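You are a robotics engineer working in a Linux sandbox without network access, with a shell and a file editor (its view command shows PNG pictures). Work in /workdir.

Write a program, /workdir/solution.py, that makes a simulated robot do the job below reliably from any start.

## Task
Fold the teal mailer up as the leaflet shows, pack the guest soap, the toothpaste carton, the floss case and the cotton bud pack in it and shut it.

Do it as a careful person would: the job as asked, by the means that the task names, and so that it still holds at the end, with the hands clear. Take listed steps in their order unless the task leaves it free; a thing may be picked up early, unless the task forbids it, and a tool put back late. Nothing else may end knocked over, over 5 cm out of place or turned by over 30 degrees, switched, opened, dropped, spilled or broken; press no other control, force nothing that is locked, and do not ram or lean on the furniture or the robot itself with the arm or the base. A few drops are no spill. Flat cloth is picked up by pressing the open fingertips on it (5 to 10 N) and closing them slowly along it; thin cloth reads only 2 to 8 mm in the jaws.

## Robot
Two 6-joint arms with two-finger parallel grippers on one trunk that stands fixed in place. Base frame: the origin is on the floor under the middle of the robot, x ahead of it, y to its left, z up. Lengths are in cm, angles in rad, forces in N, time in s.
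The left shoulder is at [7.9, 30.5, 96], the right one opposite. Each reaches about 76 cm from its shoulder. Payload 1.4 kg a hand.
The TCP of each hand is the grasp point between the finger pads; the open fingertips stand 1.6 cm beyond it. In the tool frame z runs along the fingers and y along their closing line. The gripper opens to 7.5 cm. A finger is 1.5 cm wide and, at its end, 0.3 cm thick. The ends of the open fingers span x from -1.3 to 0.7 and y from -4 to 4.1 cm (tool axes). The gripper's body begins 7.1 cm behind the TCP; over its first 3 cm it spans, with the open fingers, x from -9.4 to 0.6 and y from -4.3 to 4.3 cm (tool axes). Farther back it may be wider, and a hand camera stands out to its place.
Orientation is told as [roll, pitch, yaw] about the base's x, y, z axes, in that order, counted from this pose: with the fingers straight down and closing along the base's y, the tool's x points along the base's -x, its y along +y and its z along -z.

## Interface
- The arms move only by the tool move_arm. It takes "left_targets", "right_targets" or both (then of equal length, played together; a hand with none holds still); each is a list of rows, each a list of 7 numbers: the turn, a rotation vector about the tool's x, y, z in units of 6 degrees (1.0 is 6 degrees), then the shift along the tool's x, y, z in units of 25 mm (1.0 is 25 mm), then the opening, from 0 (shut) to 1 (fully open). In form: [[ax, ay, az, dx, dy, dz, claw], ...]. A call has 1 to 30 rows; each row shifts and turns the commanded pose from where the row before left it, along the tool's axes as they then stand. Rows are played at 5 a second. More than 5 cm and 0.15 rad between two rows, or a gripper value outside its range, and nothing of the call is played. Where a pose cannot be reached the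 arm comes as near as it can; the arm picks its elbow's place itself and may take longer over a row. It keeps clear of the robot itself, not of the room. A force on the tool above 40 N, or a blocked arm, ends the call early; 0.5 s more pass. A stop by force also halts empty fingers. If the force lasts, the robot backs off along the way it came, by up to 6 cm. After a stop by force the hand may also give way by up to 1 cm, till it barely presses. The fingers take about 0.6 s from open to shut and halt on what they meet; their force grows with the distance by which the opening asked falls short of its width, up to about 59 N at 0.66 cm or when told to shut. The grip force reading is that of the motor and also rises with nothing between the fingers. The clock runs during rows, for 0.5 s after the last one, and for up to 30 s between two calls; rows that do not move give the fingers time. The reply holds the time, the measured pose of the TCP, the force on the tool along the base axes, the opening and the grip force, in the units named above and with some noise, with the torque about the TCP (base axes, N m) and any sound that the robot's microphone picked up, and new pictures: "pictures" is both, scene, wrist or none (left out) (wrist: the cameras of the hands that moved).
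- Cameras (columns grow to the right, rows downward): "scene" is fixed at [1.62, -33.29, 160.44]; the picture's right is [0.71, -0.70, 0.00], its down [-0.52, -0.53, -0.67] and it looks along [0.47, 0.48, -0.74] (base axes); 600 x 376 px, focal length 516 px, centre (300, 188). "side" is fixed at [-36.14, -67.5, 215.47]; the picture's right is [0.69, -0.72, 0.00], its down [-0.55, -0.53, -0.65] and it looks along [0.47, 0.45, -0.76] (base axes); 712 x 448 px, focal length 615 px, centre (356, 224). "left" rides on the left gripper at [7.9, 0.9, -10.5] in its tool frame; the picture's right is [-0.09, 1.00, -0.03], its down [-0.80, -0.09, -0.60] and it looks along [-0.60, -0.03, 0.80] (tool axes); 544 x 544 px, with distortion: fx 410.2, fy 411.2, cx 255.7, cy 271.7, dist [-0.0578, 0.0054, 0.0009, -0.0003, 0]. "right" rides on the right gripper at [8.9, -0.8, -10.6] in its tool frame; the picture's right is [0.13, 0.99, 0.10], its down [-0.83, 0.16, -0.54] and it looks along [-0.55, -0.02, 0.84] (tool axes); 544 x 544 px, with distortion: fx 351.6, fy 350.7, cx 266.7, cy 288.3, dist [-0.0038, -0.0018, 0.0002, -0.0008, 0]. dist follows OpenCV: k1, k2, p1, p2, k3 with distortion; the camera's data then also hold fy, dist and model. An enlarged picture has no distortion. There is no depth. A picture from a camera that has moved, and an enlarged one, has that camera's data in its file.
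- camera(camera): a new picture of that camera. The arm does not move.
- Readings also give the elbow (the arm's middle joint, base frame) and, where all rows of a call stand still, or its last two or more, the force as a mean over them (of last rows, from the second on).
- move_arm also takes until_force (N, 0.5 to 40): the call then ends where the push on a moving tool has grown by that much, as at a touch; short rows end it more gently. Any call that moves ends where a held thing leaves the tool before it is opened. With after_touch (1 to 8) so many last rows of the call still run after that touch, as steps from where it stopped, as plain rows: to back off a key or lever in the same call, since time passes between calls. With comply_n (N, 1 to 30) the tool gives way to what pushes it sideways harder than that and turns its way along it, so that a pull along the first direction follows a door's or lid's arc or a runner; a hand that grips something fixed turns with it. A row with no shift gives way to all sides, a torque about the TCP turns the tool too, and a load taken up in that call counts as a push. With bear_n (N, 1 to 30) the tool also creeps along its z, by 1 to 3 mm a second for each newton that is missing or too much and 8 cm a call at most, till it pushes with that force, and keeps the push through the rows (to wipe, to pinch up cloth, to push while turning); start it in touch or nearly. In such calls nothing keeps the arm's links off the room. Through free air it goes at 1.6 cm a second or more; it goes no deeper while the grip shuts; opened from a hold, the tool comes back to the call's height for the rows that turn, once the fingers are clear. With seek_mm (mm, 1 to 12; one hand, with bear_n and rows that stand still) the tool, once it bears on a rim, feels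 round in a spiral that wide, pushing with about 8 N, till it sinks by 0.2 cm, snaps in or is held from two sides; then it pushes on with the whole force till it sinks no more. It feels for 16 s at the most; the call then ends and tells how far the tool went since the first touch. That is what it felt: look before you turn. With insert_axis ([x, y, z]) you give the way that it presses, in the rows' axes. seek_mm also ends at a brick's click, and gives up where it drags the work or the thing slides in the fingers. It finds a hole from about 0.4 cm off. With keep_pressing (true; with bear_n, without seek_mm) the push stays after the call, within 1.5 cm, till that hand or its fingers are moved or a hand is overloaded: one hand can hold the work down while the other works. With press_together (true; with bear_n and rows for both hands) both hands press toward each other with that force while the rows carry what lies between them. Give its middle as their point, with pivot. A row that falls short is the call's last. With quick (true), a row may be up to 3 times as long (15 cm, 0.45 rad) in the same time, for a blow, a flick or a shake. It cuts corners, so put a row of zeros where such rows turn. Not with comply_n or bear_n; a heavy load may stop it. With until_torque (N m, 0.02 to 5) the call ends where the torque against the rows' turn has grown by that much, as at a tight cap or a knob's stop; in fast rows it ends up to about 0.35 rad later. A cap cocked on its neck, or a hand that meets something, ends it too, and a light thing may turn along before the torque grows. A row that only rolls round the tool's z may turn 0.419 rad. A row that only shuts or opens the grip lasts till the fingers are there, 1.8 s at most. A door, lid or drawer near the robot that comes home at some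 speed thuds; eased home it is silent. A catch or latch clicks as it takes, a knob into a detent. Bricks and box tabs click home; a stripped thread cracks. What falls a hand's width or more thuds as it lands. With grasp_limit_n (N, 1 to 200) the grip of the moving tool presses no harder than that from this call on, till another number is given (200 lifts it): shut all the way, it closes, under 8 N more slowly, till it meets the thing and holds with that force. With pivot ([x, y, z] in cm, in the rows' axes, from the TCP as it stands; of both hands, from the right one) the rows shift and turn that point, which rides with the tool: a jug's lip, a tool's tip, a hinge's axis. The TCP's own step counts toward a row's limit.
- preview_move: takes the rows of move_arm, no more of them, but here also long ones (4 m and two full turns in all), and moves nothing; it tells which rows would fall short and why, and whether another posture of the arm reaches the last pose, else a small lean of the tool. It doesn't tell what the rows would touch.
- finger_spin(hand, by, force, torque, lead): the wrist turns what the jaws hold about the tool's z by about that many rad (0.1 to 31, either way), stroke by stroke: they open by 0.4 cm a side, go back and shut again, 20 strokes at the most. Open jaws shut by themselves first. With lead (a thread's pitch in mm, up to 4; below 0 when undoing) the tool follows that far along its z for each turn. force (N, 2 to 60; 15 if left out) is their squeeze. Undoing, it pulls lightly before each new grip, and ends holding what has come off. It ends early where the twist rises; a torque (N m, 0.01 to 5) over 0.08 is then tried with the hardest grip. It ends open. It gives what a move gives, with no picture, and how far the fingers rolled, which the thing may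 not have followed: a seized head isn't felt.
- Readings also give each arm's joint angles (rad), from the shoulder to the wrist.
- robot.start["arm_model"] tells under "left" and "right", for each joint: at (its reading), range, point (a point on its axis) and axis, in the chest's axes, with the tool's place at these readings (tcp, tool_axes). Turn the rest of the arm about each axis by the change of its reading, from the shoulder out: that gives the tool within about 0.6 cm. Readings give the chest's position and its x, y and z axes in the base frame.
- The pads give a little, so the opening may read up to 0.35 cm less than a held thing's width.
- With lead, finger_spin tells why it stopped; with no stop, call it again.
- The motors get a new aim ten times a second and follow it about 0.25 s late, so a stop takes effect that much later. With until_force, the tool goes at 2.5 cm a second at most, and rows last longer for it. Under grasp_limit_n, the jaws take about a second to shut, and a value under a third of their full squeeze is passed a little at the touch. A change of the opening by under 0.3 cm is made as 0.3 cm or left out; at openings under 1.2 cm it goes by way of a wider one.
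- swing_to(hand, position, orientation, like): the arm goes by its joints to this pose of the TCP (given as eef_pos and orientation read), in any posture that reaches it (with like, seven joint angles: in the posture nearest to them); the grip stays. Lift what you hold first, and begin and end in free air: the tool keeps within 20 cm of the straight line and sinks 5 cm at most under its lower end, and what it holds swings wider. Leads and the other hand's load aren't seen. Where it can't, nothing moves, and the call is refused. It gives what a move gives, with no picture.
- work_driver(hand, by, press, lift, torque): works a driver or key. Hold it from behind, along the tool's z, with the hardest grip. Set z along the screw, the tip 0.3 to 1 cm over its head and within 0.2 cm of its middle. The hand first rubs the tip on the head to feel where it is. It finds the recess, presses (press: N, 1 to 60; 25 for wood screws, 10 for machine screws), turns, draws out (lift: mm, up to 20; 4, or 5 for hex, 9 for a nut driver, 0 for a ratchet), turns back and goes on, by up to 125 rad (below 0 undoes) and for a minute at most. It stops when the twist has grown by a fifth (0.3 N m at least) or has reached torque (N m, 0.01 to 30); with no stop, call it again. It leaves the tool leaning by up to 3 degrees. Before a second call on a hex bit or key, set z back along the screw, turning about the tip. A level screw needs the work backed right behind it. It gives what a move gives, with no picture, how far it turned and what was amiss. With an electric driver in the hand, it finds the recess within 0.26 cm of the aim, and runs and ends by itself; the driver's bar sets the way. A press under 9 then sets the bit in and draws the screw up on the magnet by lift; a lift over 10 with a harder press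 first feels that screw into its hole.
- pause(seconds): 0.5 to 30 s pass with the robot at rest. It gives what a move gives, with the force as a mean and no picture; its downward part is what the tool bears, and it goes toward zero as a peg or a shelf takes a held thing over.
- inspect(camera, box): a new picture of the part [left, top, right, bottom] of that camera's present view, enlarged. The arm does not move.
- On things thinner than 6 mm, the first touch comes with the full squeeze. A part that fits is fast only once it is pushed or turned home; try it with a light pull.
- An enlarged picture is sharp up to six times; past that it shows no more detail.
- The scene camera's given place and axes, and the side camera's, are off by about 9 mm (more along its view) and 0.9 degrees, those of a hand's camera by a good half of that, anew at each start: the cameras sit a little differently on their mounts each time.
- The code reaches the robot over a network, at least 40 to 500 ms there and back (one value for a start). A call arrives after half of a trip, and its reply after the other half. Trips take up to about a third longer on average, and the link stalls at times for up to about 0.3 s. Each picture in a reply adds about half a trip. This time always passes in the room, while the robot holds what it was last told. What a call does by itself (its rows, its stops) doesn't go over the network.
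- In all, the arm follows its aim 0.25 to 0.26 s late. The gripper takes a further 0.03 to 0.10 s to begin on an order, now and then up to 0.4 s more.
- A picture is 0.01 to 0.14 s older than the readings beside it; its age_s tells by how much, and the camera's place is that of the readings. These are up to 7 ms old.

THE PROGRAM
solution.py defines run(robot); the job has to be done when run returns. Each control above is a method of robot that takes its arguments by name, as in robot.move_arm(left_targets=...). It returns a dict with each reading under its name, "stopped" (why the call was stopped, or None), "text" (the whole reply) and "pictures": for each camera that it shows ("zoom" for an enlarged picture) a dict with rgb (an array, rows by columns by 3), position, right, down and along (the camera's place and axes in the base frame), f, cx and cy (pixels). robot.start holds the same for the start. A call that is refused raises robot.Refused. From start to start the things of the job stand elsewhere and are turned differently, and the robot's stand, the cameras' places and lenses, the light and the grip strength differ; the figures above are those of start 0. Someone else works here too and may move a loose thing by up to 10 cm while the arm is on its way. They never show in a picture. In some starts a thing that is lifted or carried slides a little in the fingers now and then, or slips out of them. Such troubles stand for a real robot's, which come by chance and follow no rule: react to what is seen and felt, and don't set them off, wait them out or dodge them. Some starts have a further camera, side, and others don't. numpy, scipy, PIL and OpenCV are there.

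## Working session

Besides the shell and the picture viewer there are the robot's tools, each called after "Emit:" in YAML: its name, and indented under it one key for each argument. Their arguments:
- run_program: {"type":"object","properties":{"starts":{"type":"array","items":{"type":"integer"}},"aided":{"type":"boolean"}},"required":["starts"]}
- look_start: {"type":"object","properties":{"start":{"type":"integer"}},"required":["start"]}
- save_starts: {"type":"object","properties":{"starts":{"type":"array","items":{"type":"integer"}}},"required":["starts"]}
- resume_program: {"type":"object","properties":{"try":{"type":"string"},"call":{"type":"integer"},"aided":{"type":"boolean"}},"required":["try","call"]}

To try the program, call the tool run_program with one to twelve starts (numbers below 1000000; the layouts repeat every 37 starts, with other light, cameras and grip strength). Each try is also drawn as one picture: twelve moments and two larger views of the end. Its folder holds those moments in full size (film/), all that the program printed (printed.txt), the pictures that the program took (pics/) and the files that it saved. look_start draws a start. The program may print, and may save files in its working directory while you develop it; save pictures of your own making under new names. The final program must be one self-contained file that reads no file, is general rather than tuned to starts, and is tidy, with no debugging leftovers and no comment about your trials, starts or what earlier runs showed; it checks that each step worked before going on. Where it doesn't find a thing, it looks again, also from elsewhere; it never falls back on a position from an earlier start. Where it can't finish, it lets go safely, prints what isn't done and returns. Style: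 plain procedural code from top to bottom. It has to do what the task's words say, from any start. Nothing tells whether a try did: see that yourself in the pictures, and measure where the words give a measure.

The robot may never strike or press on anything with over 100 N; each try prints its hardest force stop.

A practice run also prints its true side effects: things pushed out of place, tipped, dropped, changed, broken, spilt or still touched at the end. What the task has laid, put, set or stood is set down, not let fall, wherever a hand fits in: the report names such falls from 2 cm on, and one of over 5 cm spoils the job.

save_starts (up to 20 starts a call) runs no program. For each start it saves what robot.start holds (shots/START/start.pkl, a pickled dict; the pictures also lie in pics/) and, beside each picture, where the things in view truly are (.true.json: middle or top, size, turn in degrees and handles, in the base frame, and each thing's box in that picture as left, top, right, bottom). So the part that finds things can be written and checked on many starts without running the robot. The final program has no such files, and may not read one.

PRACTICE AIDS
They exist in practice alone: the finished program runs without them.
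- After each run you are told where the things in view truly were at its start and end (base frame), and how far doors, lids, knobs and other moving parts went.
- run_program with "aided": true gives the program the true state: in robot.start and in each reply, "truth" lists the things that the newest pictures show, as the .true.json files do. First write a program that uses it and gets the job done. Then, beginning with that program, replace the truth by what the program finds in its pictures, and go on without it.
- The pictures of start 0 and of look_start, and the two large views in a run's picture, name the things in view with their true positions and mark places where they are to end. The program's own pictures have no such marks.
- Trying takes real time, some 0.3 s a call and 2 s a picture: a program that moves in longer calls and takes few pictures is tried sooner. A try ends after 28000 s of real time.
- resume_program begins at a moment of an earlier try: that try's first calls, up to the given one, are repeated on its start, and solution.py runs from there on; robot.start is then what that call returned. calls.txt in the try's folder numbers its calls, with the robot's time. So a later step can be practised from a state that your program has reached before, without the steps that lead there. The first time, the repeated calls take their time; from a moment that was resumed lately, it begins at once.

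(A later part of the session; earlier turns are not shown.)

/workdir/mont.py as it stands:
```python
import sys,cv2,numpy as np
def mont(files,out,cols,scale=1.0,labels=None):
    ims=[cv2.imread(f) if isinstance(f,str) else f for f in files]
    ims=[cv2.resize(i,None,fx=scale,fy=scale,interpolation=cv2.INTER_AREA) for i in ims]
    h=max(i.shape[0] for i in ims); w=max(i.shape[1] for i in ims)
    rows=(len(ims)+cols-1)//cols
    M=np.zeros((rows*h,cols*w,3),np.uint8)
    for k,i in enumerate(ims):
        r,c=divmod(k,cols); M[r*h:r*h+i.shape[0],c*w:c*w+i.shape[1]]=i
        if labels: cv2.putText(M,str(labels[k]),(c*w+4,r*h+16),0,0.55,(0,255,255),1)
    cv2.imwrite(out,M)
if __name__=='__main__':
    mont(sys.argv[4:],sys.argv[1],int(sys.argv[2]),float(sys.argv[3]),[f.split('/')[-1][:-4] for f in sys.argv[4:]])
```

```bash
cd /workdir && wc -l src/* && cat src/88_job.py && cat src/82_sides.py
```

```text
   115 src/10_geom.py
   115 src/20_arm.py
   142 src/30_move.py
    72 src/40_see.py
    73 src/50_model.py
   156 src/55_room.py
   258 src/60_calib.py
    52 src/62_views.py
   200 src/64_track.py
   160 src/66_things.py
   154 src/70_touch.py
   323 src/72_handle.py
   131 src/80_walls.py
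   155 src/82_sides.py
    73 src/83_pack.py
    94 src/84_lid.py
    87 src/88_job.py
   120 src/90_dev.py
  2480 total
# ---------------------------------------------------------------- the job

def stand_back():
    """Put down what is held, let go and take the hands clear."""
    free = [hand for hand in HANDS if not is_pinning(hand)]
    steps = [partial(let_go, hand, max(0.4, S.arm[hand].grip)) for hand in free] + [partial(park, hand) for hand in (*free, *HANDS, *HANDS)]
    for step in [put_back] + steps:
        with suppress(Failed, S.robot.Refused):
            step()


def insist(what, done, step, *arguments, tries=4):
    """Do a step until it is seen to have worked."""
    trouble = "it does not come right"
    for _ in range(tries):
        if done():
            return
        try:
            step(*arguments)
        except (Failed, S.robot.Refused) as failure:
            trouble, held = failure, S.held
            stand_back()
            look({name: S.angles[name] for name in S.loose}, moved=4)
            if held:
                find_again(held.name)
    if not done():
        raise Failed(f"could not {what}: {trouble}")


def folded_past(name, angle):
    return lambda: S.angles[name] > angle


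def look_around():
    find_blank()
    survey(6)
    find_things(list(THINGS))


def lay_out():
    for name in sorted(THINGS, key=lambda name: from_shoulder(nearest_hands(name)[0], S.things[name][:3, 3])[0]):
        insist(f"set the {name} aside", partial(is_aside, name), set_aside, name, tries=9)
    look(moved=2)
    insist("lay the flat mailer straight", lies_straight, push_blank, tries=16)


def fold_up():
    insist("raise the front's edge", folded_past("front", 5.5), raise_front_edge)
    insist("crease the flap", folded_past("flap", 55), crease_flap)
    insist("raise the lid", folded_past("back", 40), swing_lid_up, tries=6)
    insist("fold the back wall", folded_past("back", 81), fold_back)
    insist("fold the front wall", folded_past("front", 81), fold_front)
    insist("turn the mailer", faces_robot, turn_box, tries=5)
    for hand in ("right", "left"):
        for wall in ("back", "front"):
            insist(f"fold the {hand} {wall} ear", folded_past(f"{hand} {wall} ear", 88), fold_ear, hand, wall)
    for hand in ("left", "right"):
        insist(f"lift the {hand} side", lambda: side_edge(hand)[1] > 2.5, lift_side, hand)
        insist(f"lock the {hand} side", lambda: hand in S.latched, roll_side, hand)


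def pack_things():
    for name in SLOTS:
        insist(f"pack the {name}", partial(is_packed, name), pack, name, tries=12)


def shut():
    for hand in ("right", "left"):
        insist(f"fold the {hand} wing", folded_past(hand + " wing", 89), fold_wing, hand)
    insist("crease the lid", folded_past("lid", 35), crease_lid, "right")
    insist("tuck the flap in", folded_past("lid", 68), tuck_flap, "right")  # with its flap out, the lid springs far open
    insist("shut the lid", lambda: "lid" in S.latched, press_lid, "right")


def run(robot):
    begin(robot)
    try:
        look_around()
        lay_out()
        survey(3)
        fold_up()
        pack_things()
        shut()
        print("The mailer is folded, packed and shut.")
    except (Failed, robot.Refused) as trouble:
        print(f"Not finished: {trouble}. The steps after that are not done either.")
    stand_back()
# ---------------------------------------------------------------- the ears and the side walls
# The mailer faces the robot from here on, so each hand has one side of it.

def hold_floor(hand):
    side = S.arm[hand].side
    pin(hand, (side, 80, 35, 55), (-5 * side, 0, 0.45), 14)


def fold_ear(hand, wall):
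    hold_floor(other(hand))
    name, side = f"{hand} {wall} ear", -S.arm[hand].side
    hinge, angle = hinge_of(name, 7.6 if wall == "back" else -7.6), min(S.angles[name], -10 if wall == "back" else -40)
    stances = ((90, 140), (50, 40), (180, 105)) if wall == "back" else ((170, 165), (40, 28), (145, 200))

    def axes(a):
        return stance(side, *[np.interp(a, (0, 160), pair) for pair in stances])

    def aim(a, share):
        return pushing(hand, hinge, axes(a), a, 4.5, share, -0.55)

    reach(hand, placed(axes(angle), spot(hinge, angle, 4.5, -2.0)), 0.0, 4)
    go(hand, aim(angle - 5, 0), *[aim(a, 1.1) for a in span(angle, 172)], pace=0.7, rest=4)
    if S.angles[name] > 60:
        call("pause", seconds=10)
    go(hand, *[aim(a, 0) for a in span(170, 70)], pace=1.2)
    withdraw(hand, 5)
    look({name: 95})


def square_wall(hand, wall):
    """Set a wall upright by its ear."""
    side, end, before = -S.arm[hand].side, 1 if wall == "back" else -1, min(S.angles[wall], 86)
    hinge, T = hinge_of(wall), placed(stance(side, 90, 35 + 10 * end, 90), at(9.85 * side, 2.2 * end, 3.2))
    reach(hand, swung(hinge, before - 90) @ T, 0.4, 5)
    set_grip(hand, 0.0, grasp_limit_n=8)
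    go(hand, *[swung(hinge, a - 90) @ T for a in span(before, 92)], bearing_on(hand, swung(hinge, 4) @ T, -2 * UP), pace=0.4, rest=2)
    let_go(hand)
    look({wall: 88})


def rolling(hand, turned):
    """Aim and opening of a hand whose inner pad has turned the inner wall so far, while its outer pad backs the outer wall."""
    side = -S.arm[hand].side
    hinge = hinge_of(hand + " outer", np.interp(turned, (150, 230), (-0.3, 0.4)))
    outer = min(90, turned - 20)
    rim = outer + np.interp(turned - outer, (20, 60, 125), (8, 35, 96))
    radius = np.interp(turned, (30, 70, 185, 238), (4.5, 2.8, 2.8, 5.3))
    place = spot(hinge, turned, radius, -HALF) + 6.09 * outward(hinge, outer) + 0.68 * outward(hinge, rim)
    lean, forward = np.interp(turned, (110, 180, 225, 240), (48, 30, 10, 0)), np.interp(turned, (60, 150, 230), (0, 20, 30))
    R = S.box[:3, :3] @ turn((0, side, 0), lean) @ tool((0, 0, 0), 90, forward, 90)[:3, :3]
    gap = (np.interp(turned, (112, 130, 170, 195), (2.0, 1.2, 1.0, HALF)) + (hinge.centre - place) @ hinge.flat) / math.cos(math.radians(lean))
    gap = min(gap, 7.5) if turned > 112 else np.interp(turned, (75, 108), (0, 5.2))
    pad = np.array([TIP[0], side * gap / 2, TIP[2]])
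    force = np.interp(turned, (100, 118, 200, 238), (1.4, 4.0, 4.0, 1.0)) * outward(hinge, turned + 90) - np.interp(turned, (180, 210, 238), (0, 3, 1)) * hinge.flat
    return bearing_on(hand, placed(R, place, pad), force, pad), gap / 7.5


def side_edge(hand):
    """Distance and angle of a side's free edge from the floor's crease."""
    return polar(hinge_of(hand + " outer"), apply(panel_poses(S.box, S.angles)[hand + " inner"], (-23.2 * S.arm[hand].side, 0, 0)))


def lift_side(hand):
    hold_floor(other(hand))
    S.angles[hand + " inner"] = sprung(0.63 * prise(hand, hinge_of(hand + " rim"), 6.74, 10, 42, 2))
    S.loose.add(hand + " inner")
    look()


def roll_over(hand):
    """Raise a side wall and roll it over the ears, till the fingers stand on either side of it."""
    side, hinge, (radius, angle) = -S.arm[hand].side, hinge_of(hand + " outer", -0.3), side_edge(hand)
    panels = descendants(hand + " outer")
    half_rolled = sum(S.angles[name] for name in panels) > 130
    aims, openings = zip(*[rolling(hand, a) for a in span(142 if half_rolled else 30, 240, 8)])
    if half_rolled and S.angles[hand + " outer"] > 78:
        aims, openings = [placed(stance(side, 90, 30, 90), at(9.4 * side, 0.3, z)) for z in (8.5, 1.9)], [0.5]
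        reach(hand, aims[0], openings[0], 2)
    elif half_rolled:
        reach(hand, shifted(aims[0], 5 * hinge.flat - UP), openings[0], 3)
        go(hand, shifted(aims[0], -UP), pace=0.8)
    elif angle < 30:
        slip_under(hand, hinge, stance(side, 90, 48, 180), angle, radius)
    else:
        reach(hand, aims[0], 0.0, 2)
    S.angles |= dict.fromkeys(panels, 60.0)
    S.loose |= set(panels)
    with suppress(Failed):  # the wall may shut with a jerk, which stops the move
        go(hand, *aims, grip=openings, pace=0.8, rest=1)
    if np.linalg.norm(tip_of(hand) - at(9 * side, 0.3, 1.9)) > 2:
        raise Failed("the fingers do not go down beside the wall")


def squeeze_wall(hand):
    """Squeeze a rolled wall's tabs across the floor, then stroke them down into their slots with a light grip."""
    side = -S.arm[hand].side
    R = stance(side, 90, 30, 90)
    go(S.pin.hand, bearing_on(S.pin.hand, S.pin.pose, -6 * UP), pace=1.0)
    for squeeze in (12, 24, 36, 200, 200):
        with suppress(Failed):
            go(hand, placed(R, at((10.48 - min(width(hand), 2.8) / 2) * side, 0.4, 1.2)), grip=0.0, rest=2, grasp_limit_n=squeeze)
        if width(hand) < 0.95:
            break
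    go(S.pin.hand, braced(0 * UP), pace=1.0)
    T = placed(R, at(10.05 * side, 0.4, 1.2))
    go(hand, T, grasp_limit_n=5, rest=2)
    for force in (9, 15, 19):
        go(hand, bearing_on(hand, T, -force * UP), pace=0.7, rest=2)
        if S.clicks:
            return
        T = placed(R, at(10.05 * side, 0.4, 2.2))
        go(hand, where(hand))
        set_grip(hand, 1.25 / 7.5, grasp_limit_n=200)
        go(hand, T, pace=0.5)
        set_grip(hand, 0.85 / 7.5)


def roll_side(hand):
    """Roll a side wall in and press it till its tabs click."""
    hold_floor(other(hand))
    for wall, least in (("back", 180), ("front", 180), ("back", 83), ("front", 83)):
        if not S.latched and S.angles[hand + " outer"] < 25 and S.angles[wall] < least:
            square_wall(hand, wall)
    roll_over(hand)
    squeeze_wall(hand)
    let_go(hand, 0.4, 7)
    rolled = dict.fromkeys(descendants(hand + " outer"), 90.0)
    look(rolled, by=[hand])
    if S.angles[hand + " outer"] > (70 if S.clicks else 82):
        S.angles |= rolled
        press_rim(hand)
        if S.clicks:
            locked = rolled | dict.fromkeys(("front", "back", hand + " front ear", hand + " back ear"), 90.0)
            S.angles, S.loose, S.latched, S.clicks = S.angles | locked, S.loose - set(locked), S.latched | {hand}, 0


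def hold_rim(hand):
    side = S.arm[hand].side
    pin(hand, (side, 90, 52, 0), (-10 * side, 0, 6.45), 15)


def press_rim(hand):
    """Feel for the top of a rolled wall and press it home."""
    side = -S.arm[hand].side
    for x in (9.9, 10.4, 9.3):
        T = placed(stance(side, 180, 20, 90), at(x * side, 0, 6.6))
        reach(hand, shifted(T, UP), 0.0, 2)
        go(hand, T, bearing_on(hand, T, -5 * UP), pace=0.5, rest=1)
        if tip_of(hand)[2] > S.table + 6.05:
            go(hand, bearing_on(hand, T, -12 * UP), bearing_on(hand, T, -25 * UP), pace=0.7, rest=1)
            go(hand, bearing_on(hand, T, -10 * UP), T, shifted(T, 3 * UP), pace=1)
            return
        go(hand, shifted(T, 3 * UP), pace=1)
```

```bash
cd /workdir && cat src/64_track.py src/62_views.py
```

```text
# ---------------------------------------------------------------- seeing how the mailer stands and is folded

def descendants(name):
    return [name] + [d for child, panel in PANELS.items() if panel.parent == name for d in descendants(child)]


def panel_edges():
    """Points on all cut edges and creases, and a raster of the flat blank that tells each place's panel."""
    rows, raster = [], np.full((480, 430), 255, np.uint8)
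    for k, (name, panel) in enumerate(PANELS.items()):
        cv2.fillPoly(raster, [np.round((panel.outline + (24, 13)) * 10).astype(np.int32)[:, ::-1]], k)
        for p, n in zip(*border(panel.outline)):
            if not is_tab(p) and not any(o.parent == name and within(o.outline, p + 0.4 * n) for o in PANELS.values()):
                rows.append((p, n, k, panel.parent is not None and n @ panel.way < -0.99))
    points, out, panel, crease = map(np.array, zip(*rows))
    moves = {name: np.isin(panel, [list(PANELS).index(d) for d in descendants(name)]) for name in PANELS}
    return SimpleNamespace(points=points, out=out, panel=panel, crease=crease, moves=moves, raster=raster)


EDGES = panel_edges()


def edges_in(view, box, angles, chosen=EDGES.moves["floor"]):
    """Those of some edge points that a view should show: their places, pixels, outward normals and weights."""
    poses, eye = np.array(list(panel_poses(box, angles).values())), view.camera[:3, 3]
    bent = np.abs([angles[name] for name in PANELS])[EDGES.panel] > 35
    index = np.flatnonzero(chosen & (bent | ~EDGES.crease))
    T = poses[EDGES.panel[index]]
    X = np.einsum("nij,nj->ni", T[:, :3, :3], EDGES.points[index]) + T[:, :3, 3]
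    out = np.einsum("nij,nj->ni", T[:, :3, :3], EDGES.out[index])
    facing = np.sum((eye - X) * T[:, :3, 2], 1) / np.linalg.norm(eye - X, axis=1)
    X = X + HALF * np.sign(facing)[:, None] * (T[:, :3, 2] - EDGES.crease[index, None] * out)
    near, far = ((Y - poses[:, None, :3, 3]) @ poses[:, :3, :3] for Y in (X - 0.1 * out, eye))
    share = near[..., 2:] / (near[..., 2:] - far[..., 2:] + 1e-9)
    cell = np.clip((near + share * (far - near))[..., :2] * 10 + (240, 130), 0, (479, 429)).astype(int)
    covered = ((share[..., 0] > 0) & (share[..., 0] < 1) & (EDGES.raster[cell[..., 0], cell[..., 1]] == np.arange(len(poses))[:, None])).any(0)
    uv, normals = edge_normals(view.lens, view.camera, X, np.cross(T[:, :3, 2], out), out)
    k = ~covered & (np.abs(facing) > 0.08) & ((X - eye) @ view.camera[:3, 2] > 4) & (sample(view.blocked, uv, 1.0) == 0)
    weight = np.minimum(1, np.abs(facing) / 0.3) * np.where(EDGES.crease[index], 0.5, 1)
    return SimpleNamespace(index=index[k], places=X[k], uv=uv[k], normals=normals[k], weight=weight[k])


def edge_evidence(view, edges, reach):
    """For each edge point, how far outward the best end of a teal face lies within some pixels, and how clear it is."""
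    t = np.arange(-reach - 2.5, reach + 2.6)
    uv = edges.uv[:, None] + t[None, :, None] * edges.normals[:, None]
    teal, light, free = sample(view.teal, uv), sample(view.light, uv), sample(view.blocked, uv, 1.0) == 0
    steps = (np.maximum(0, teal[:, :-3] - teal[:, 3:]) / 0.3 + np.abs(light[:, :-3] - light[:, 3:]) / 0.2) * teal[:, :-3] * free[:, 3:]
    t, k = t[:-3] + 1.5, np.arange(len(uv))
    i = 1 + np.argmax((steps * (1 - 0.45 * (t / reach) ** 2))[:, 1:-1], 1)
    a, b, c = steps[k, i - 1], steps[k, i], steps[k, i + 1]
    return t[i] + np.clip(0.5 * (a - c) / np.minimum(a - 2 * b + c, -1e-6), -1, 1), np.tanh(b * b), teal[:, 0] + ~free[:, 0]


def agreement(views, box, angles, chosen, reach):
    """How well some edges agree with the views, and how many of their points these show."""
    score = count = 0.0
    for view in views:
        edges = edges_in(view, box, angles, chosen)
        shift, clear, teal = edge_evidence(view, edges, reach)
        score += edges.weight @ (clear * (1 - 0.5 * (shift / reach) ** 2) - 0.3 - 0.7 * (teal < 0.3))
        count += edges.weight.sum()
    return score, count


def panel_hulls(box):
    return [apply(T, np.pad(PANELS[name].outline, ((0, 0), (0, 1)))) for name, T in panel_poses(box, S.angles).items()]


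def search_place(views, distance, degrees):
    """The pose within some distance and turn at which the mailer's silhouette fits the teal in the views best."""
    steps = np.arange(-distance, distance + 0.1, 1.0)
    shifts, best = np.array([(a, b, 0) for a in steps for b in steps]), (-np.inf, None)
    votes = [cv2.GaussianBlur((2 * view.teal - 1) * (1 - view.blocked), (0, 0), 4) for view in views]
    for yaw in np.linspace(-degrees, degrees, 1 + 2 * math.ceil(degrees / 4)):
        box, scores = S.box @ pose(turn(UP, yaw)), -0.2 * np.linalg.norm(shifts, axis=1)
        hulls = panel_hulls(box)
        for view, vote in zip(views, votes):
            edges = edges_in(SimpleNamespace(lens=view.lens, camera=view.camera, blocked=0 * vote), box, S.angles)
            k = np.flatnonzero(~hidden(cover(view.lens, view.camera, hulls, 0), edges.uv + 10 * edges.normals))[::2]
            uv = project(view.lens, view.camera, edges.places[k] + shifts[:, None])
            scores = scores + (sample(vote, uv - 8 * edges.normals[k]) - sample(vote, uv + 8 * edges.normals[k])).sum(1)
        best = max(best, (scores.max(), shifted(box, shifts[scores.argmax()])), key=lambda b: b[0])
    return best[1]


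def search_angle(views, box, angles, name, spread, before):
    """The angle of a hinge that the views agree with best, given how far it may be from the expected one or from the one before."""
    def doubt(a):
        return min(4 * abs((a - S.angles[name]) / spread) ** 1.5, 6 + 4 * abs((a - before) / spread) ** 1.5)

    chosen = EDGES.moves[name] & ~EDGES.moves["lid"] if name == "back" else EDGES.moves[name]
    step = 3 if name == "lid" or "outer" in name else 5
    trials = [a for a in S.angles[name] + step * np.arange(-60, 61) if -50 < a < 175 and doubt(a) < 16]
    return max(trials, key=lambda a: agreement(views, box, angles | {name: a}, chosen, 6)[0] - doubt(a))


def refine(views, box, angles, spreads, reaches):
    """Fit the mailer's pose, its hinges and small corrections of the cameras to the edges in the views."""
    names = list(PANELS)[1:]
    prior = np.concatenate([[2.0, 2.0, 6.0], [spreads[name] for name in names]] + [view.doubt for view in views]) ** -2.0
    total = np.zeros(len(prior))
    for reach in reaches:
        information, pull, poses = np.diag(prior), -prior * total, panel_poses(box, angles)
        for v, view in enumerate(views):
            edges = edges_in(view, box, angles)
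            shift, clear, _ = edge_evidence(view, edges, reach)
            X, J = edges.places, np.zeros((len(shift), len(prior)))
            slope = np.array([np.sum((project(view.lens, view.camera, X + d) - edges.uv) * edges.normals, 1) for d in 0.01 * np.eye(3)]).T / 0.01
            J[:, :2], J[:, 2] = slope[:, :2], np.radians(np.cross(X - box[:3, 3], slope)[:, 2])
            for j, name in enumerate(names):
                centre, axis = apply(poses[name], PANELS[name].crease), poses[name][:3, :3] @ cross(PANELS[name].way, UP)
                J[:, 3 + j] = np.radians(np.cross(X - centre, slope) @ axis) * EDGES.moves[name][edges.index]
            J[:, 19 + 6 * v:25 + 6 * v] = -np.c_[slope, np.cross(X - view.camera[:3, 3], slope)]
            weight = 0.1 * edges.weight * clear / (1 + (2.5 * shift / reach) ** 2)
            information, pull = information + J.T @ (J * weight[:, None]), pull + J.T @ (weight * shift)
        step = np.linalg.solve(information, pull)
        total += step
        box = upright(box[0, 3] + step[0], box[1, 3] + step[1], box[2, 3], yaw_of(box) + step[2])
        angles = angles | {name: angles[name] + d for name, d in zip(names, step[3:])}
        for view, d in zip(views, step[19:].reshape(-1, 6)):
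            view.camera = pose(rot(d[3:]) @ view.camera[:3, :3], view.camera[:3, 3] + d[:3])
    return box, angles


def fit_mailer(views, box, folded):
    """The pose and the angles found from a guess of the pose, and how well they agree with the views."""
    views = [SimpleNamespace(**vars(view)) for view in views]
    spreads = {name: 40.0 if name in folded else 8.0 if name in S.loose else 0.7 for name in PANELS}
    angles = dict(S.angles)
    for reaches in ((12, 9, 6), (6, 4, 3, 3)):
        for name in PANELS:
            if spreads[name] > 1:
                angles[name] = search_angle(views, box, angles, name, spreads[name], folded.get(name, S.angles[name]))
        box, angles = refine(views, box, angles, spreads, reaches)
    score, count = agreement(views, box, angles, EDGES.moves["floor"], 3)
    return score / (count + 20), box, angles


def interpret(views, folded, moved):
    fits = [fit_mailer(views, search_place(views, moved, 3 * moved) if moved else S.box, folded)]
    if fits[0][0] < 0.3:
        fits.append(fit_mailer(views, search_place(views, 12, 40), folded))
    return max(fits, key=lambda fit: fit[0])


def sight(name, wanted):
    """How much a camera would see of the mailer, above all of some panels."""
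    lens, camera = camera_of(name)
    edges = edges_in(SimpleNamespace(lens=lens, camera=camera, blocked=robot_mask(name, lens, camera).astype(np.float32)), S.box, S.angles)
    return 0.1 * edges.weight.sum() + sum(min(30, edges.weight @ EDGES.moves[panel][edges.index]) for panel in wanted)


def mailer_view(name, margin=0.0):
    """A view of the mailer, with how far its camera may be from where it is reckoned to be."""
    corners = np.vstack(panel_hulls(S.box))
    centre = (corners.min(0) + corners.max(0)) / 2
    view = take_view(name, centre, np.linalg.norm(corners - centre, axis=1).max() + 2 + margin)
    view.doubt = np.repeat([0.12, 0.005] if name in HANDS else [0.3, 0.002], 3)
    return view


def is_pinning(hand):
    return S.pin is not None and S.pin.hand == hand


def stand_over(hand, target, distance):
    """Bring a free hand to where its camera sees a place; tell whether there was such a pose."""
    for share in (1, 0.72):
        for facing, lean in ((0, None), (0, 20), (30, 15), (-30, 15), (0, 40), (70, 0), (-70, 0)):
            T = vantage(hand, target, share * distance, facing * S.arm[hand].side, lean)
            if fits(hand, T, 1.0, ROOMY):
                travel(hand, posture(hand, T)[0], rest=2)
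                return True
    return False


def look(expected=None, moved=0, by=()):
    """See how the mailer stands and is folded. expected holds the angles that the hinges last worked on should have,
    moved tells how far it may have slid, and the hands named in by go to where they see it well."""
    folded = {name: S.angles[name] for name in expected or {}}
    S.angles |= expected or {}
    S.loose |= set(folded)
    wanted = list(folded) or ["floor"]
    centre = np.mean([hull.mean(0) for name, hull in zip(PANELS, panel_hulls(S.box)) if name in ("floor", "back", *wanted[:2])], 0)
    by = [hand for hand in by if stand_over(hand, centre, 40)]
    sights = {name: sight(name, wanted) + 25 * (name in by) for name in usable_cameras() if not is_pinning(name)}
    order = sorted(sights, key=sights.get, reverse=True)
    views = [mailer_view(name, moved) for name in order[:3] if sights[name] >= 0.4 * sights[order[0]]]
    fit = interpret(views, folded, moved)
    for hand in HANDS:
        if fit[0] < 0.25 and hand not in by and not is_pinning(hand) and not S.held and stand_over(hand, centre, 45):
            views.append(mailer_view(hand))
            fit = interpret(views, folded, moved)
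    if fit[0] < 0.15:
        raise Failed("the mailer is not seen as it should be")
    S.things |= {name: fit[1] @ inv(S.box) @ T for name, T in S.things.items() if S.latched and is_inside(name)}
    S.box, S.angles = fit[1:]


# ---------------------------------------------------------------- views

def camera_of(name):
    """Lens and true pose of a camera."""
    return (S.arm[name].lens, hand_camera(name)) if name in HANDS else (S.fixed[name].picture, S.fixed[name].pose)


def usable_cameras():
    return [*HANDS, *[name for name, fixed in S.fixed.items() if fixed.in_blank is not None]]


def robot_mask(name, lens, camera):
    """Mask of what the arms hide from a camera."""
    mask = cover(lens, camera, [apply(where(hand), hull) for hand in HANDS for hull in hand_hulls(width(hand))], 7).astype(np.uint8)
    for hand in set(HANDS) - {name}:
        balls = arm_balls(hand, motor_angles(hand), 0)[2 * len(FINGER_BALLS):]
        for uv, depth, radius in zip(project(lens, camera, balls[:, :3]), apply(inv(camera), balls[:, :3])[:, 2], balls[:, 3]):
            if depth > radius + 2:
                cv2.circle(mask, (int(uv[0]), int(uv[1])), int(lens["f"] * (1.15 * radius + 0.3) / depth), 1, -1)
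    return mask > 0


def make_view(name, picture, camera):
    """A picture with its camera's true pose, and its colours as they differ from the table's."""
    r, g, b = cv2.split(smooth(picture["rgb"], 0.8) + 4)
    view = SimpleNamespace(name=name, lens=picture, camera=camera, blocked=robot_mask(name, picture, camera).astype(np.float32))
    colours = np.log(r / g), np.log(b / g), np.log(g)
    spots = np.array([(x, y, S.table) for x in range(35, 63) for y in range(-45, 46)], float)
    uv = project(picture, camera, spots[apply(inv(camera), spots)[:, 2] > 5])
    tones = np.array([sample(image, uv) for image in colours]).T[sample(view.blocked, uv, 1.0) == 0]
    tones, known = tones[(tones[:, 0] > -0.15) & (tones[:, 2] > 3.9)], S.table_tones.setdefault(name, [])
    if len(known) > 2:
        tones = tones[np.linalg.norm((tones - np.median(known, 0))[:, :2], axis=1) < 0.08]
    if len(tones) > 40:
        known.append(np.median(tones, 0))
    view.red, view.blue, view.light = (image - np.float32(level) for image, level in zip(colours, known[-1] if known else (0.04, -0.17, 4.8)))
    view.teal = np.clip(np.minimum((-view.red - 0.12) / 0.35, (0.62 - view.blue) / 0.2), 0, 1)
    return view


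def take_view(name, centre=None, size=22.0):
    """A new view; that of a fixed camera is enlarged to some centimetres around a centre."""
    lens, camera = camera_of(name)
    if name in HANDS or centre is None:
        return make_view(name, shoot(name), camera)
    full = np.array(lens["rgb"].shape[1::-1])
    half = np.minimum(lens["f"] * size / np.linalg.norm(centre - camera[:3, 3]) * np.array([1.2, 0.9]), full / 2)
    middle = np.clip(project(lens, camera, centre), half, full - half)
    picture = call("inspect", camera=name, box=[int(v) for v in (*(middle - half), *(middle + half))])["pictures"]["zoom"]
    return make_view(name, picture, camera @ inv(S.fixed[name].stated) @ camera_pose(picture))
```

```bash
cd /workdir && ls runs | tail -15 && grep "FAILED\|!!" runs/087*/log.txt | cut -c1-200; cat dev/pics.py; cat src/90_dev.py
```

```text
084_start48
085_start48
086_start48
087_start44
087_start45
087_start47
087_start49
087_start55
087_start74
087_start75
087_start78
087_start79
087_start83
087_start85
087_start90
runs/087_start44/log.txt:  !! 505 stopped in row 9 (left hand): the held thing left the tool; the commanded pose is now the measured one []
runs/087_start44/log.txt:  FAILED 505 Failed('a move was cut short: stopped in row 9 (left hand): the held thing left the tool; the commanded pose is now the measured one') ['pack:2177', 'put_in:2153'
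runs/087_start75/log.txt:  !! 354 stopped in row 3 (left hand): the force on the tool passed its limit at 40 N (the readings are from after the stop); the commanded pose is now the measured one []
runs/087_start75/log.txt:  FAILED 354 Failed('a move was cut short: stopped in row 3 (left hand): the force on the tool passed its limit at 40 N (the readings are from after the stop); the commanded p
runs/087_start85/log.txt:  !! 487 stopped in row 14 (right hand): the force on the tool passed its limit at 40 N (the readings are from after the stop); the commanded pose is now the measured one []
runs/087_start85/log.txt:  FAILED 487 Failed('the fingers do not go down beside the wall') ['roll_side:2075', 'roll_over:2042']
runs/087_start85/log.txt:  FAILED 508 Failed('the fingers do not go down beside the wall') ['roll_side:2075', 'roll_over:2042']
runs/087_start85/log.txt:  !! 527 stopped in row 8 (left hand): the held thing left the tool; the commanded pose is now the measured one []
runs/087_start85/log.txt:  FAILED 528 Failed('the fingers do not go down beside the wall') ['roll_side:2075', 'roll_over:2042']
"""pics.py RUN cols scale n n n-n ... [o]: montage; o overlays the fitted edges"""
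exec(open('/workdir/dev/off.py').read())
sys.path.insert(0,'/workdir')
from mont import mont
ims=[];lab=[]; run_=sys.argv[1]; cache={}
for a in sys.argv[4:]:
    if a=='o': continue
    if ':' in a: run_,a=a.split(':')
    L=cache.get(run_) or cache.setdefault(run_,pickle.load(open(sorted(glob.glob(f'/workdir/runs/{run_}*'))[-1]+'/log.pkl','rb')))
    lo,hi=int(a.split('-')[0]),int(a.split('-')[-1])
    for e in L:
      if lo<=e['n']<=hi:
        for c,p in (e['reply'].get('pictures') or {}).items():
            im=cv2.imdecode(p['png'],1)[...,::-1].astype(np.float32); im=np.ascontiguousarray(np.clip(im*min(2.2,215/np.percentile(im,98)),0,255).astype(np.uint8))
            ims.append(im); lab.append(f"{run_}:{e['n']} {c}")
mont(ims,'/workdir/m.png',int(sys.argv[2]),float(sys.argv[3]),lab)


# ---------------------------------------------------------------- dev harness
import pickle, base64, zlib, traceback, os, time
np.set_printoptions(precision=2, suppress=True, linewidth=200)
DEV = SimpleNamespace(n=0, log=[], snaps={}, lines=[], truth={}, skip=None, stop=None, t0=time.time(), retries=[], pics=0)
SHORT = {'front wall': 'front', 'back wall': 'back', 'tuck flap': 'flap', 'lid': 'lid'}
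for _s in ('left ', 'right '):
    SHORT.update({_s + a: _s + b for a, b in (('front ear', 'front ear'), ('back ear', 'back ear'), ('outer wall', 'outer'), ('wall top', 'rim'), ('inner wall', 'inner'), ('lid wing', 'wing'))})
def note(*a): DEV.lines.append(' '.join(str(x) for x in a))
def _slim(o):
    if isinstance(o, dict): return {k: (np.broadcast_to(np.uint8(0), v.shape) if k == 'rgb' else _slim(v)) for k, v in o.items() if k != 'truth'}
    if isinstance(o, SimpleNamespace): return SimpleNamespace(**_slim(vars(o)))
    if isinstance(o, list): return [_slim(v) for v in o]
    return o
def state(): return zlib.compress(pickle.dumps(_slim({k: v for k, v in vars(S).items() if k != 'robot'})), 1)
def wrapped(f):
    g = globals()[f.__name__]
    return lambda *a, **k: f(g, *a, **k)
@wrapped
def call(real, name, **arguments):
    DEV.n += 1
    reply = real(name, **arguments)
    if "left_eef_pos" in reply:
        if reply['stopped'] or any('reach' in k for k in reply): note('  !!', DEV.n, reply['stopped'], [str(reply[k])[:200] for k in reply if 'reach' in k])
        if reply.get('heard'): note('  ~~', DEV.n, reply['heard'])
    DEV.truth.update({x['name']: x for x in reply.get('truth') or []})
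    e = dict(n=DEV.n, name=name, reply=dict(reply), last={k: v for k, v in S.reply.items() if k != 'pictures'}, aim={h: a.aim_joints for h, a in S.arm.items()},
             by='>'.join(f.name for f in traceback.extract_stack()[:-2] if f.filename == call.__code__.co_filename and f.name not in ('<lambda>', 'run', 'insist', 'follow', 'play', 'counted')))
    if reply.get('pictures'):
        e['state'] = state(); DEV.pics += 1
        e['reply']['pictures'] = {c: dict(p, rgb=None, png=cv2.imencode('.png', p['rgb'])[1]) for c, p in reply['pictures'].items()}
    DEV.log.append(e)
    return reply
def mark(tag):
    DEV.snaps[tag] = (DEV.n, state())
    note(f'== {tag}: call {DEV.n} t={S.reply["time_s"]}')
def brief(a): return ' '.join(f"{k.replace('right ', 'R').replace('left ', 'L').replace(' ear', 'E')}={v}" for k, v in a.items())
def true_angles(): return {SHORT[k[12:]]: x['now'] for k, x in DEV.truth.items() if 'now' in x}
@wrapped
def look(real, folded=None, **k):
    DEV.truth, n, before = {}, DEV.n, S.box
    real(folded, **k)
    m, a = DEV.truth.get('teal mailer'), true_angles()
    d = inv(before) @ S.box
    text = f'   look[{n + 1}-{DEV.n}] {DEV.fit} at {S.box[0, 3]:.1f},{S.box[1, 3]:.1f},{yaw_of(S.box):.0f} moved {d[0, 3]:.1f},{d[1, 3]:.1f},{yaw_of(d):.0f}'
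    if m:
        e = S.box[:3, 3] - m['centre'] - S.gauge
        text += f' err {e[0]:.1f},{e[1]:.1f},{wrap(yaw_of(S.box) - m["yaw"]):.0f}' + (f' TILT {m["tilt"]}' if m['tilt'] else '')
    note(text, brief({p: f'{v:.0f}/{a[p]:.0f}' if p in a else f'{v:.0f}' for p, v in S.angles.items() if p in (folded or ()) or p in a and abs(a[p] - v) > 3.5 or p in S.loose and 0.01 < abs(v) < 13 and 'ear' not in p}))
    DEV.log[-1]['look'] = dict(first=n + 1, folded=folded, options=k, box=S.box, angles=dict(S.angles), truth=DEV.truth)
@wrapped
def interpret(real, views, *a):
    fit = real(views, *a); DEV.fit = ''.join(v.name[:2] for v in views) + f' q{fit[0]:.2f}'
    return fit
def thing_error(name):
    T, x = S.things[name], DEV.truth.get(name)
    text = f'{name.split()[1]} {T[0, 3]:.1f},{T[1, 3]:.1f},{yaw_of(T):.0f}'
    if x: e = T[:3, 3] - x['centre'] - S.gauge; text += f' err {e[0]:.1f},{e[1]:.1f},{math.remainder(yaw_of(T) - x["yaw"], 90):.0f}' + (f' TILT {x["tilt"]}' if x.get('tilt') else '')
    return text
@wrapped
def sight_thing(real, hand, name):
    DEV.truth = {}; ok = real(hand, name); note(f'   sight[{DEV.n}]', ok, thing_error(name)); return ok
@wrapped
def find_things(real, names):
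    DEV.truth = {}; real(names); note(f'   found[{DEV.n}]', ' | '.join(thing_error(n) for n in names))
@wrapped
def survey(real, count):
    if DEV.skip: return
    DEV.truth = {}; real(count); m = DEV.truth.get('teal mailer')
    S.gauge = S.box[:3, 3] - m['centre'] if m else np.zeros(3)
    note(f'   survey[{DEV.n}]', S.box[:3, 3], round(yaw_of(S.box), 1), m and m['yaw'], 'gauge', S.gauge, 'views', [len(a.views) for a in S.arm.values()], usable_cameras()[2:])
@wrapped
def lead(real, hand, *a):
    real(hand, *a); peek('lead', hand)
@wrapped
def prise(real, *a):
    r = real(*a); note(f'   prise {r:.0f}'); return r
@wrapped
def press_on(real, hand, hinge, *a):
    real(hand, hinge, *a); note(f'   pressed to {pushed_angle(hand, hinge):.0f} r {polar(hinge, tip_of(hand))[0]:.1f}')
@wrapped
def begin(real, robot):
    if not RESUME: return real(robot)
    DEV.n, DEV.skip = RESUME[0], RESUME[2].split('#')[0]; vars(S).update(pickle.loads(zlib.decompress(base64.b64decode(RESUME[1])))); S.robot = robot
    if 'left_eef_pos' in robot.start: S.reply = robot.start
    S.balls = {}; [vars(S).setdefault(k, []) for k in ('pushes', 'tried')]
    if 'resumed' in globals(): resumed()
@wrapped
def look_around(real):
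    if not DEV.skip: real()
class Stop(BaseException): pass
@wrapped
def insist(real, what, done, step, *arguments, **k):
    if DEV.skip and DEV.skip != what: return
    DEV.skip, count = None, [0]
    def counted(*a):
        count[0] += 1; mark(f'{what}#{count[0]}')
        if STOP and STOP in f'{what}#{count[0]}': raise Stop
        if count[0] > 1 and not any(w in what for w in ('straight', 'raise the lid', 'turn the')): DEV.retries.append(what)
        try: step(*a)
        except Exception as e:
            note('  FAILED', DEV.n, repr(e), [f'{f.name}:{f.lineno}' for f in traceback.extract_tb(e.__traceback__) if f.name != '<lambda>'][1:]); raise
    real(what, done, counted, *arguments, **k)
@wrapped
def run(real, robot):
    try: real(robot)
    except Stop: pass
    except Exception: note(traceback.format_exc()[-1200:]); print(DEV.lines[-1][-300:])
    finally:
        print('calls', DEV.n, 'pics', DEV.pics, 'real', round(time.time() - DEV.t0), 'retries', DEV.retries)
        open('log.txt', 'w').write('\n'.join(DEV.lines) + '\n'); pickle.dump(DEV.log, open('log.pkl', 'wb')); pickle.dump(DEV.snaps, open('snaps.pkl', 'wb'))
def show(hand, tag=''):
    T, A = where(hand), aimed(hand); t = apply(T, TIP)
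    note(f'   {tag} {hand[0]} tip', apply(inv(S.box), t) + [0, 0, HALF], 'lag', S.box[:3, :3].T @ (t - apply(A, TIP)), 'F', S.box[:3, :3].T @ S.reply[hand + '_ft_force'], 'w', width(hand))
def peek(tag='', cam='scene', at=(0, 3, 3), size=20):
    DEV.truth = {}; take_view(cam, apply(S.box, at), size); m = DEV.truth.get('teal mailer')
    note(f'   peek[{DEV.n}] {tag}', m and (m['centre'], m['yaw'], m['tilt']), brief({k: round(v) for k, v in true_angles().items() if abs(v - S.angles[k]) > 2}))
def mt(x, y, z, facing, lean=0, toward=0, point=TIP):
    y0 = yaw_of(S.box); return tool(at(x, y, z), facing + y0, lean, toward + y0, point)
```

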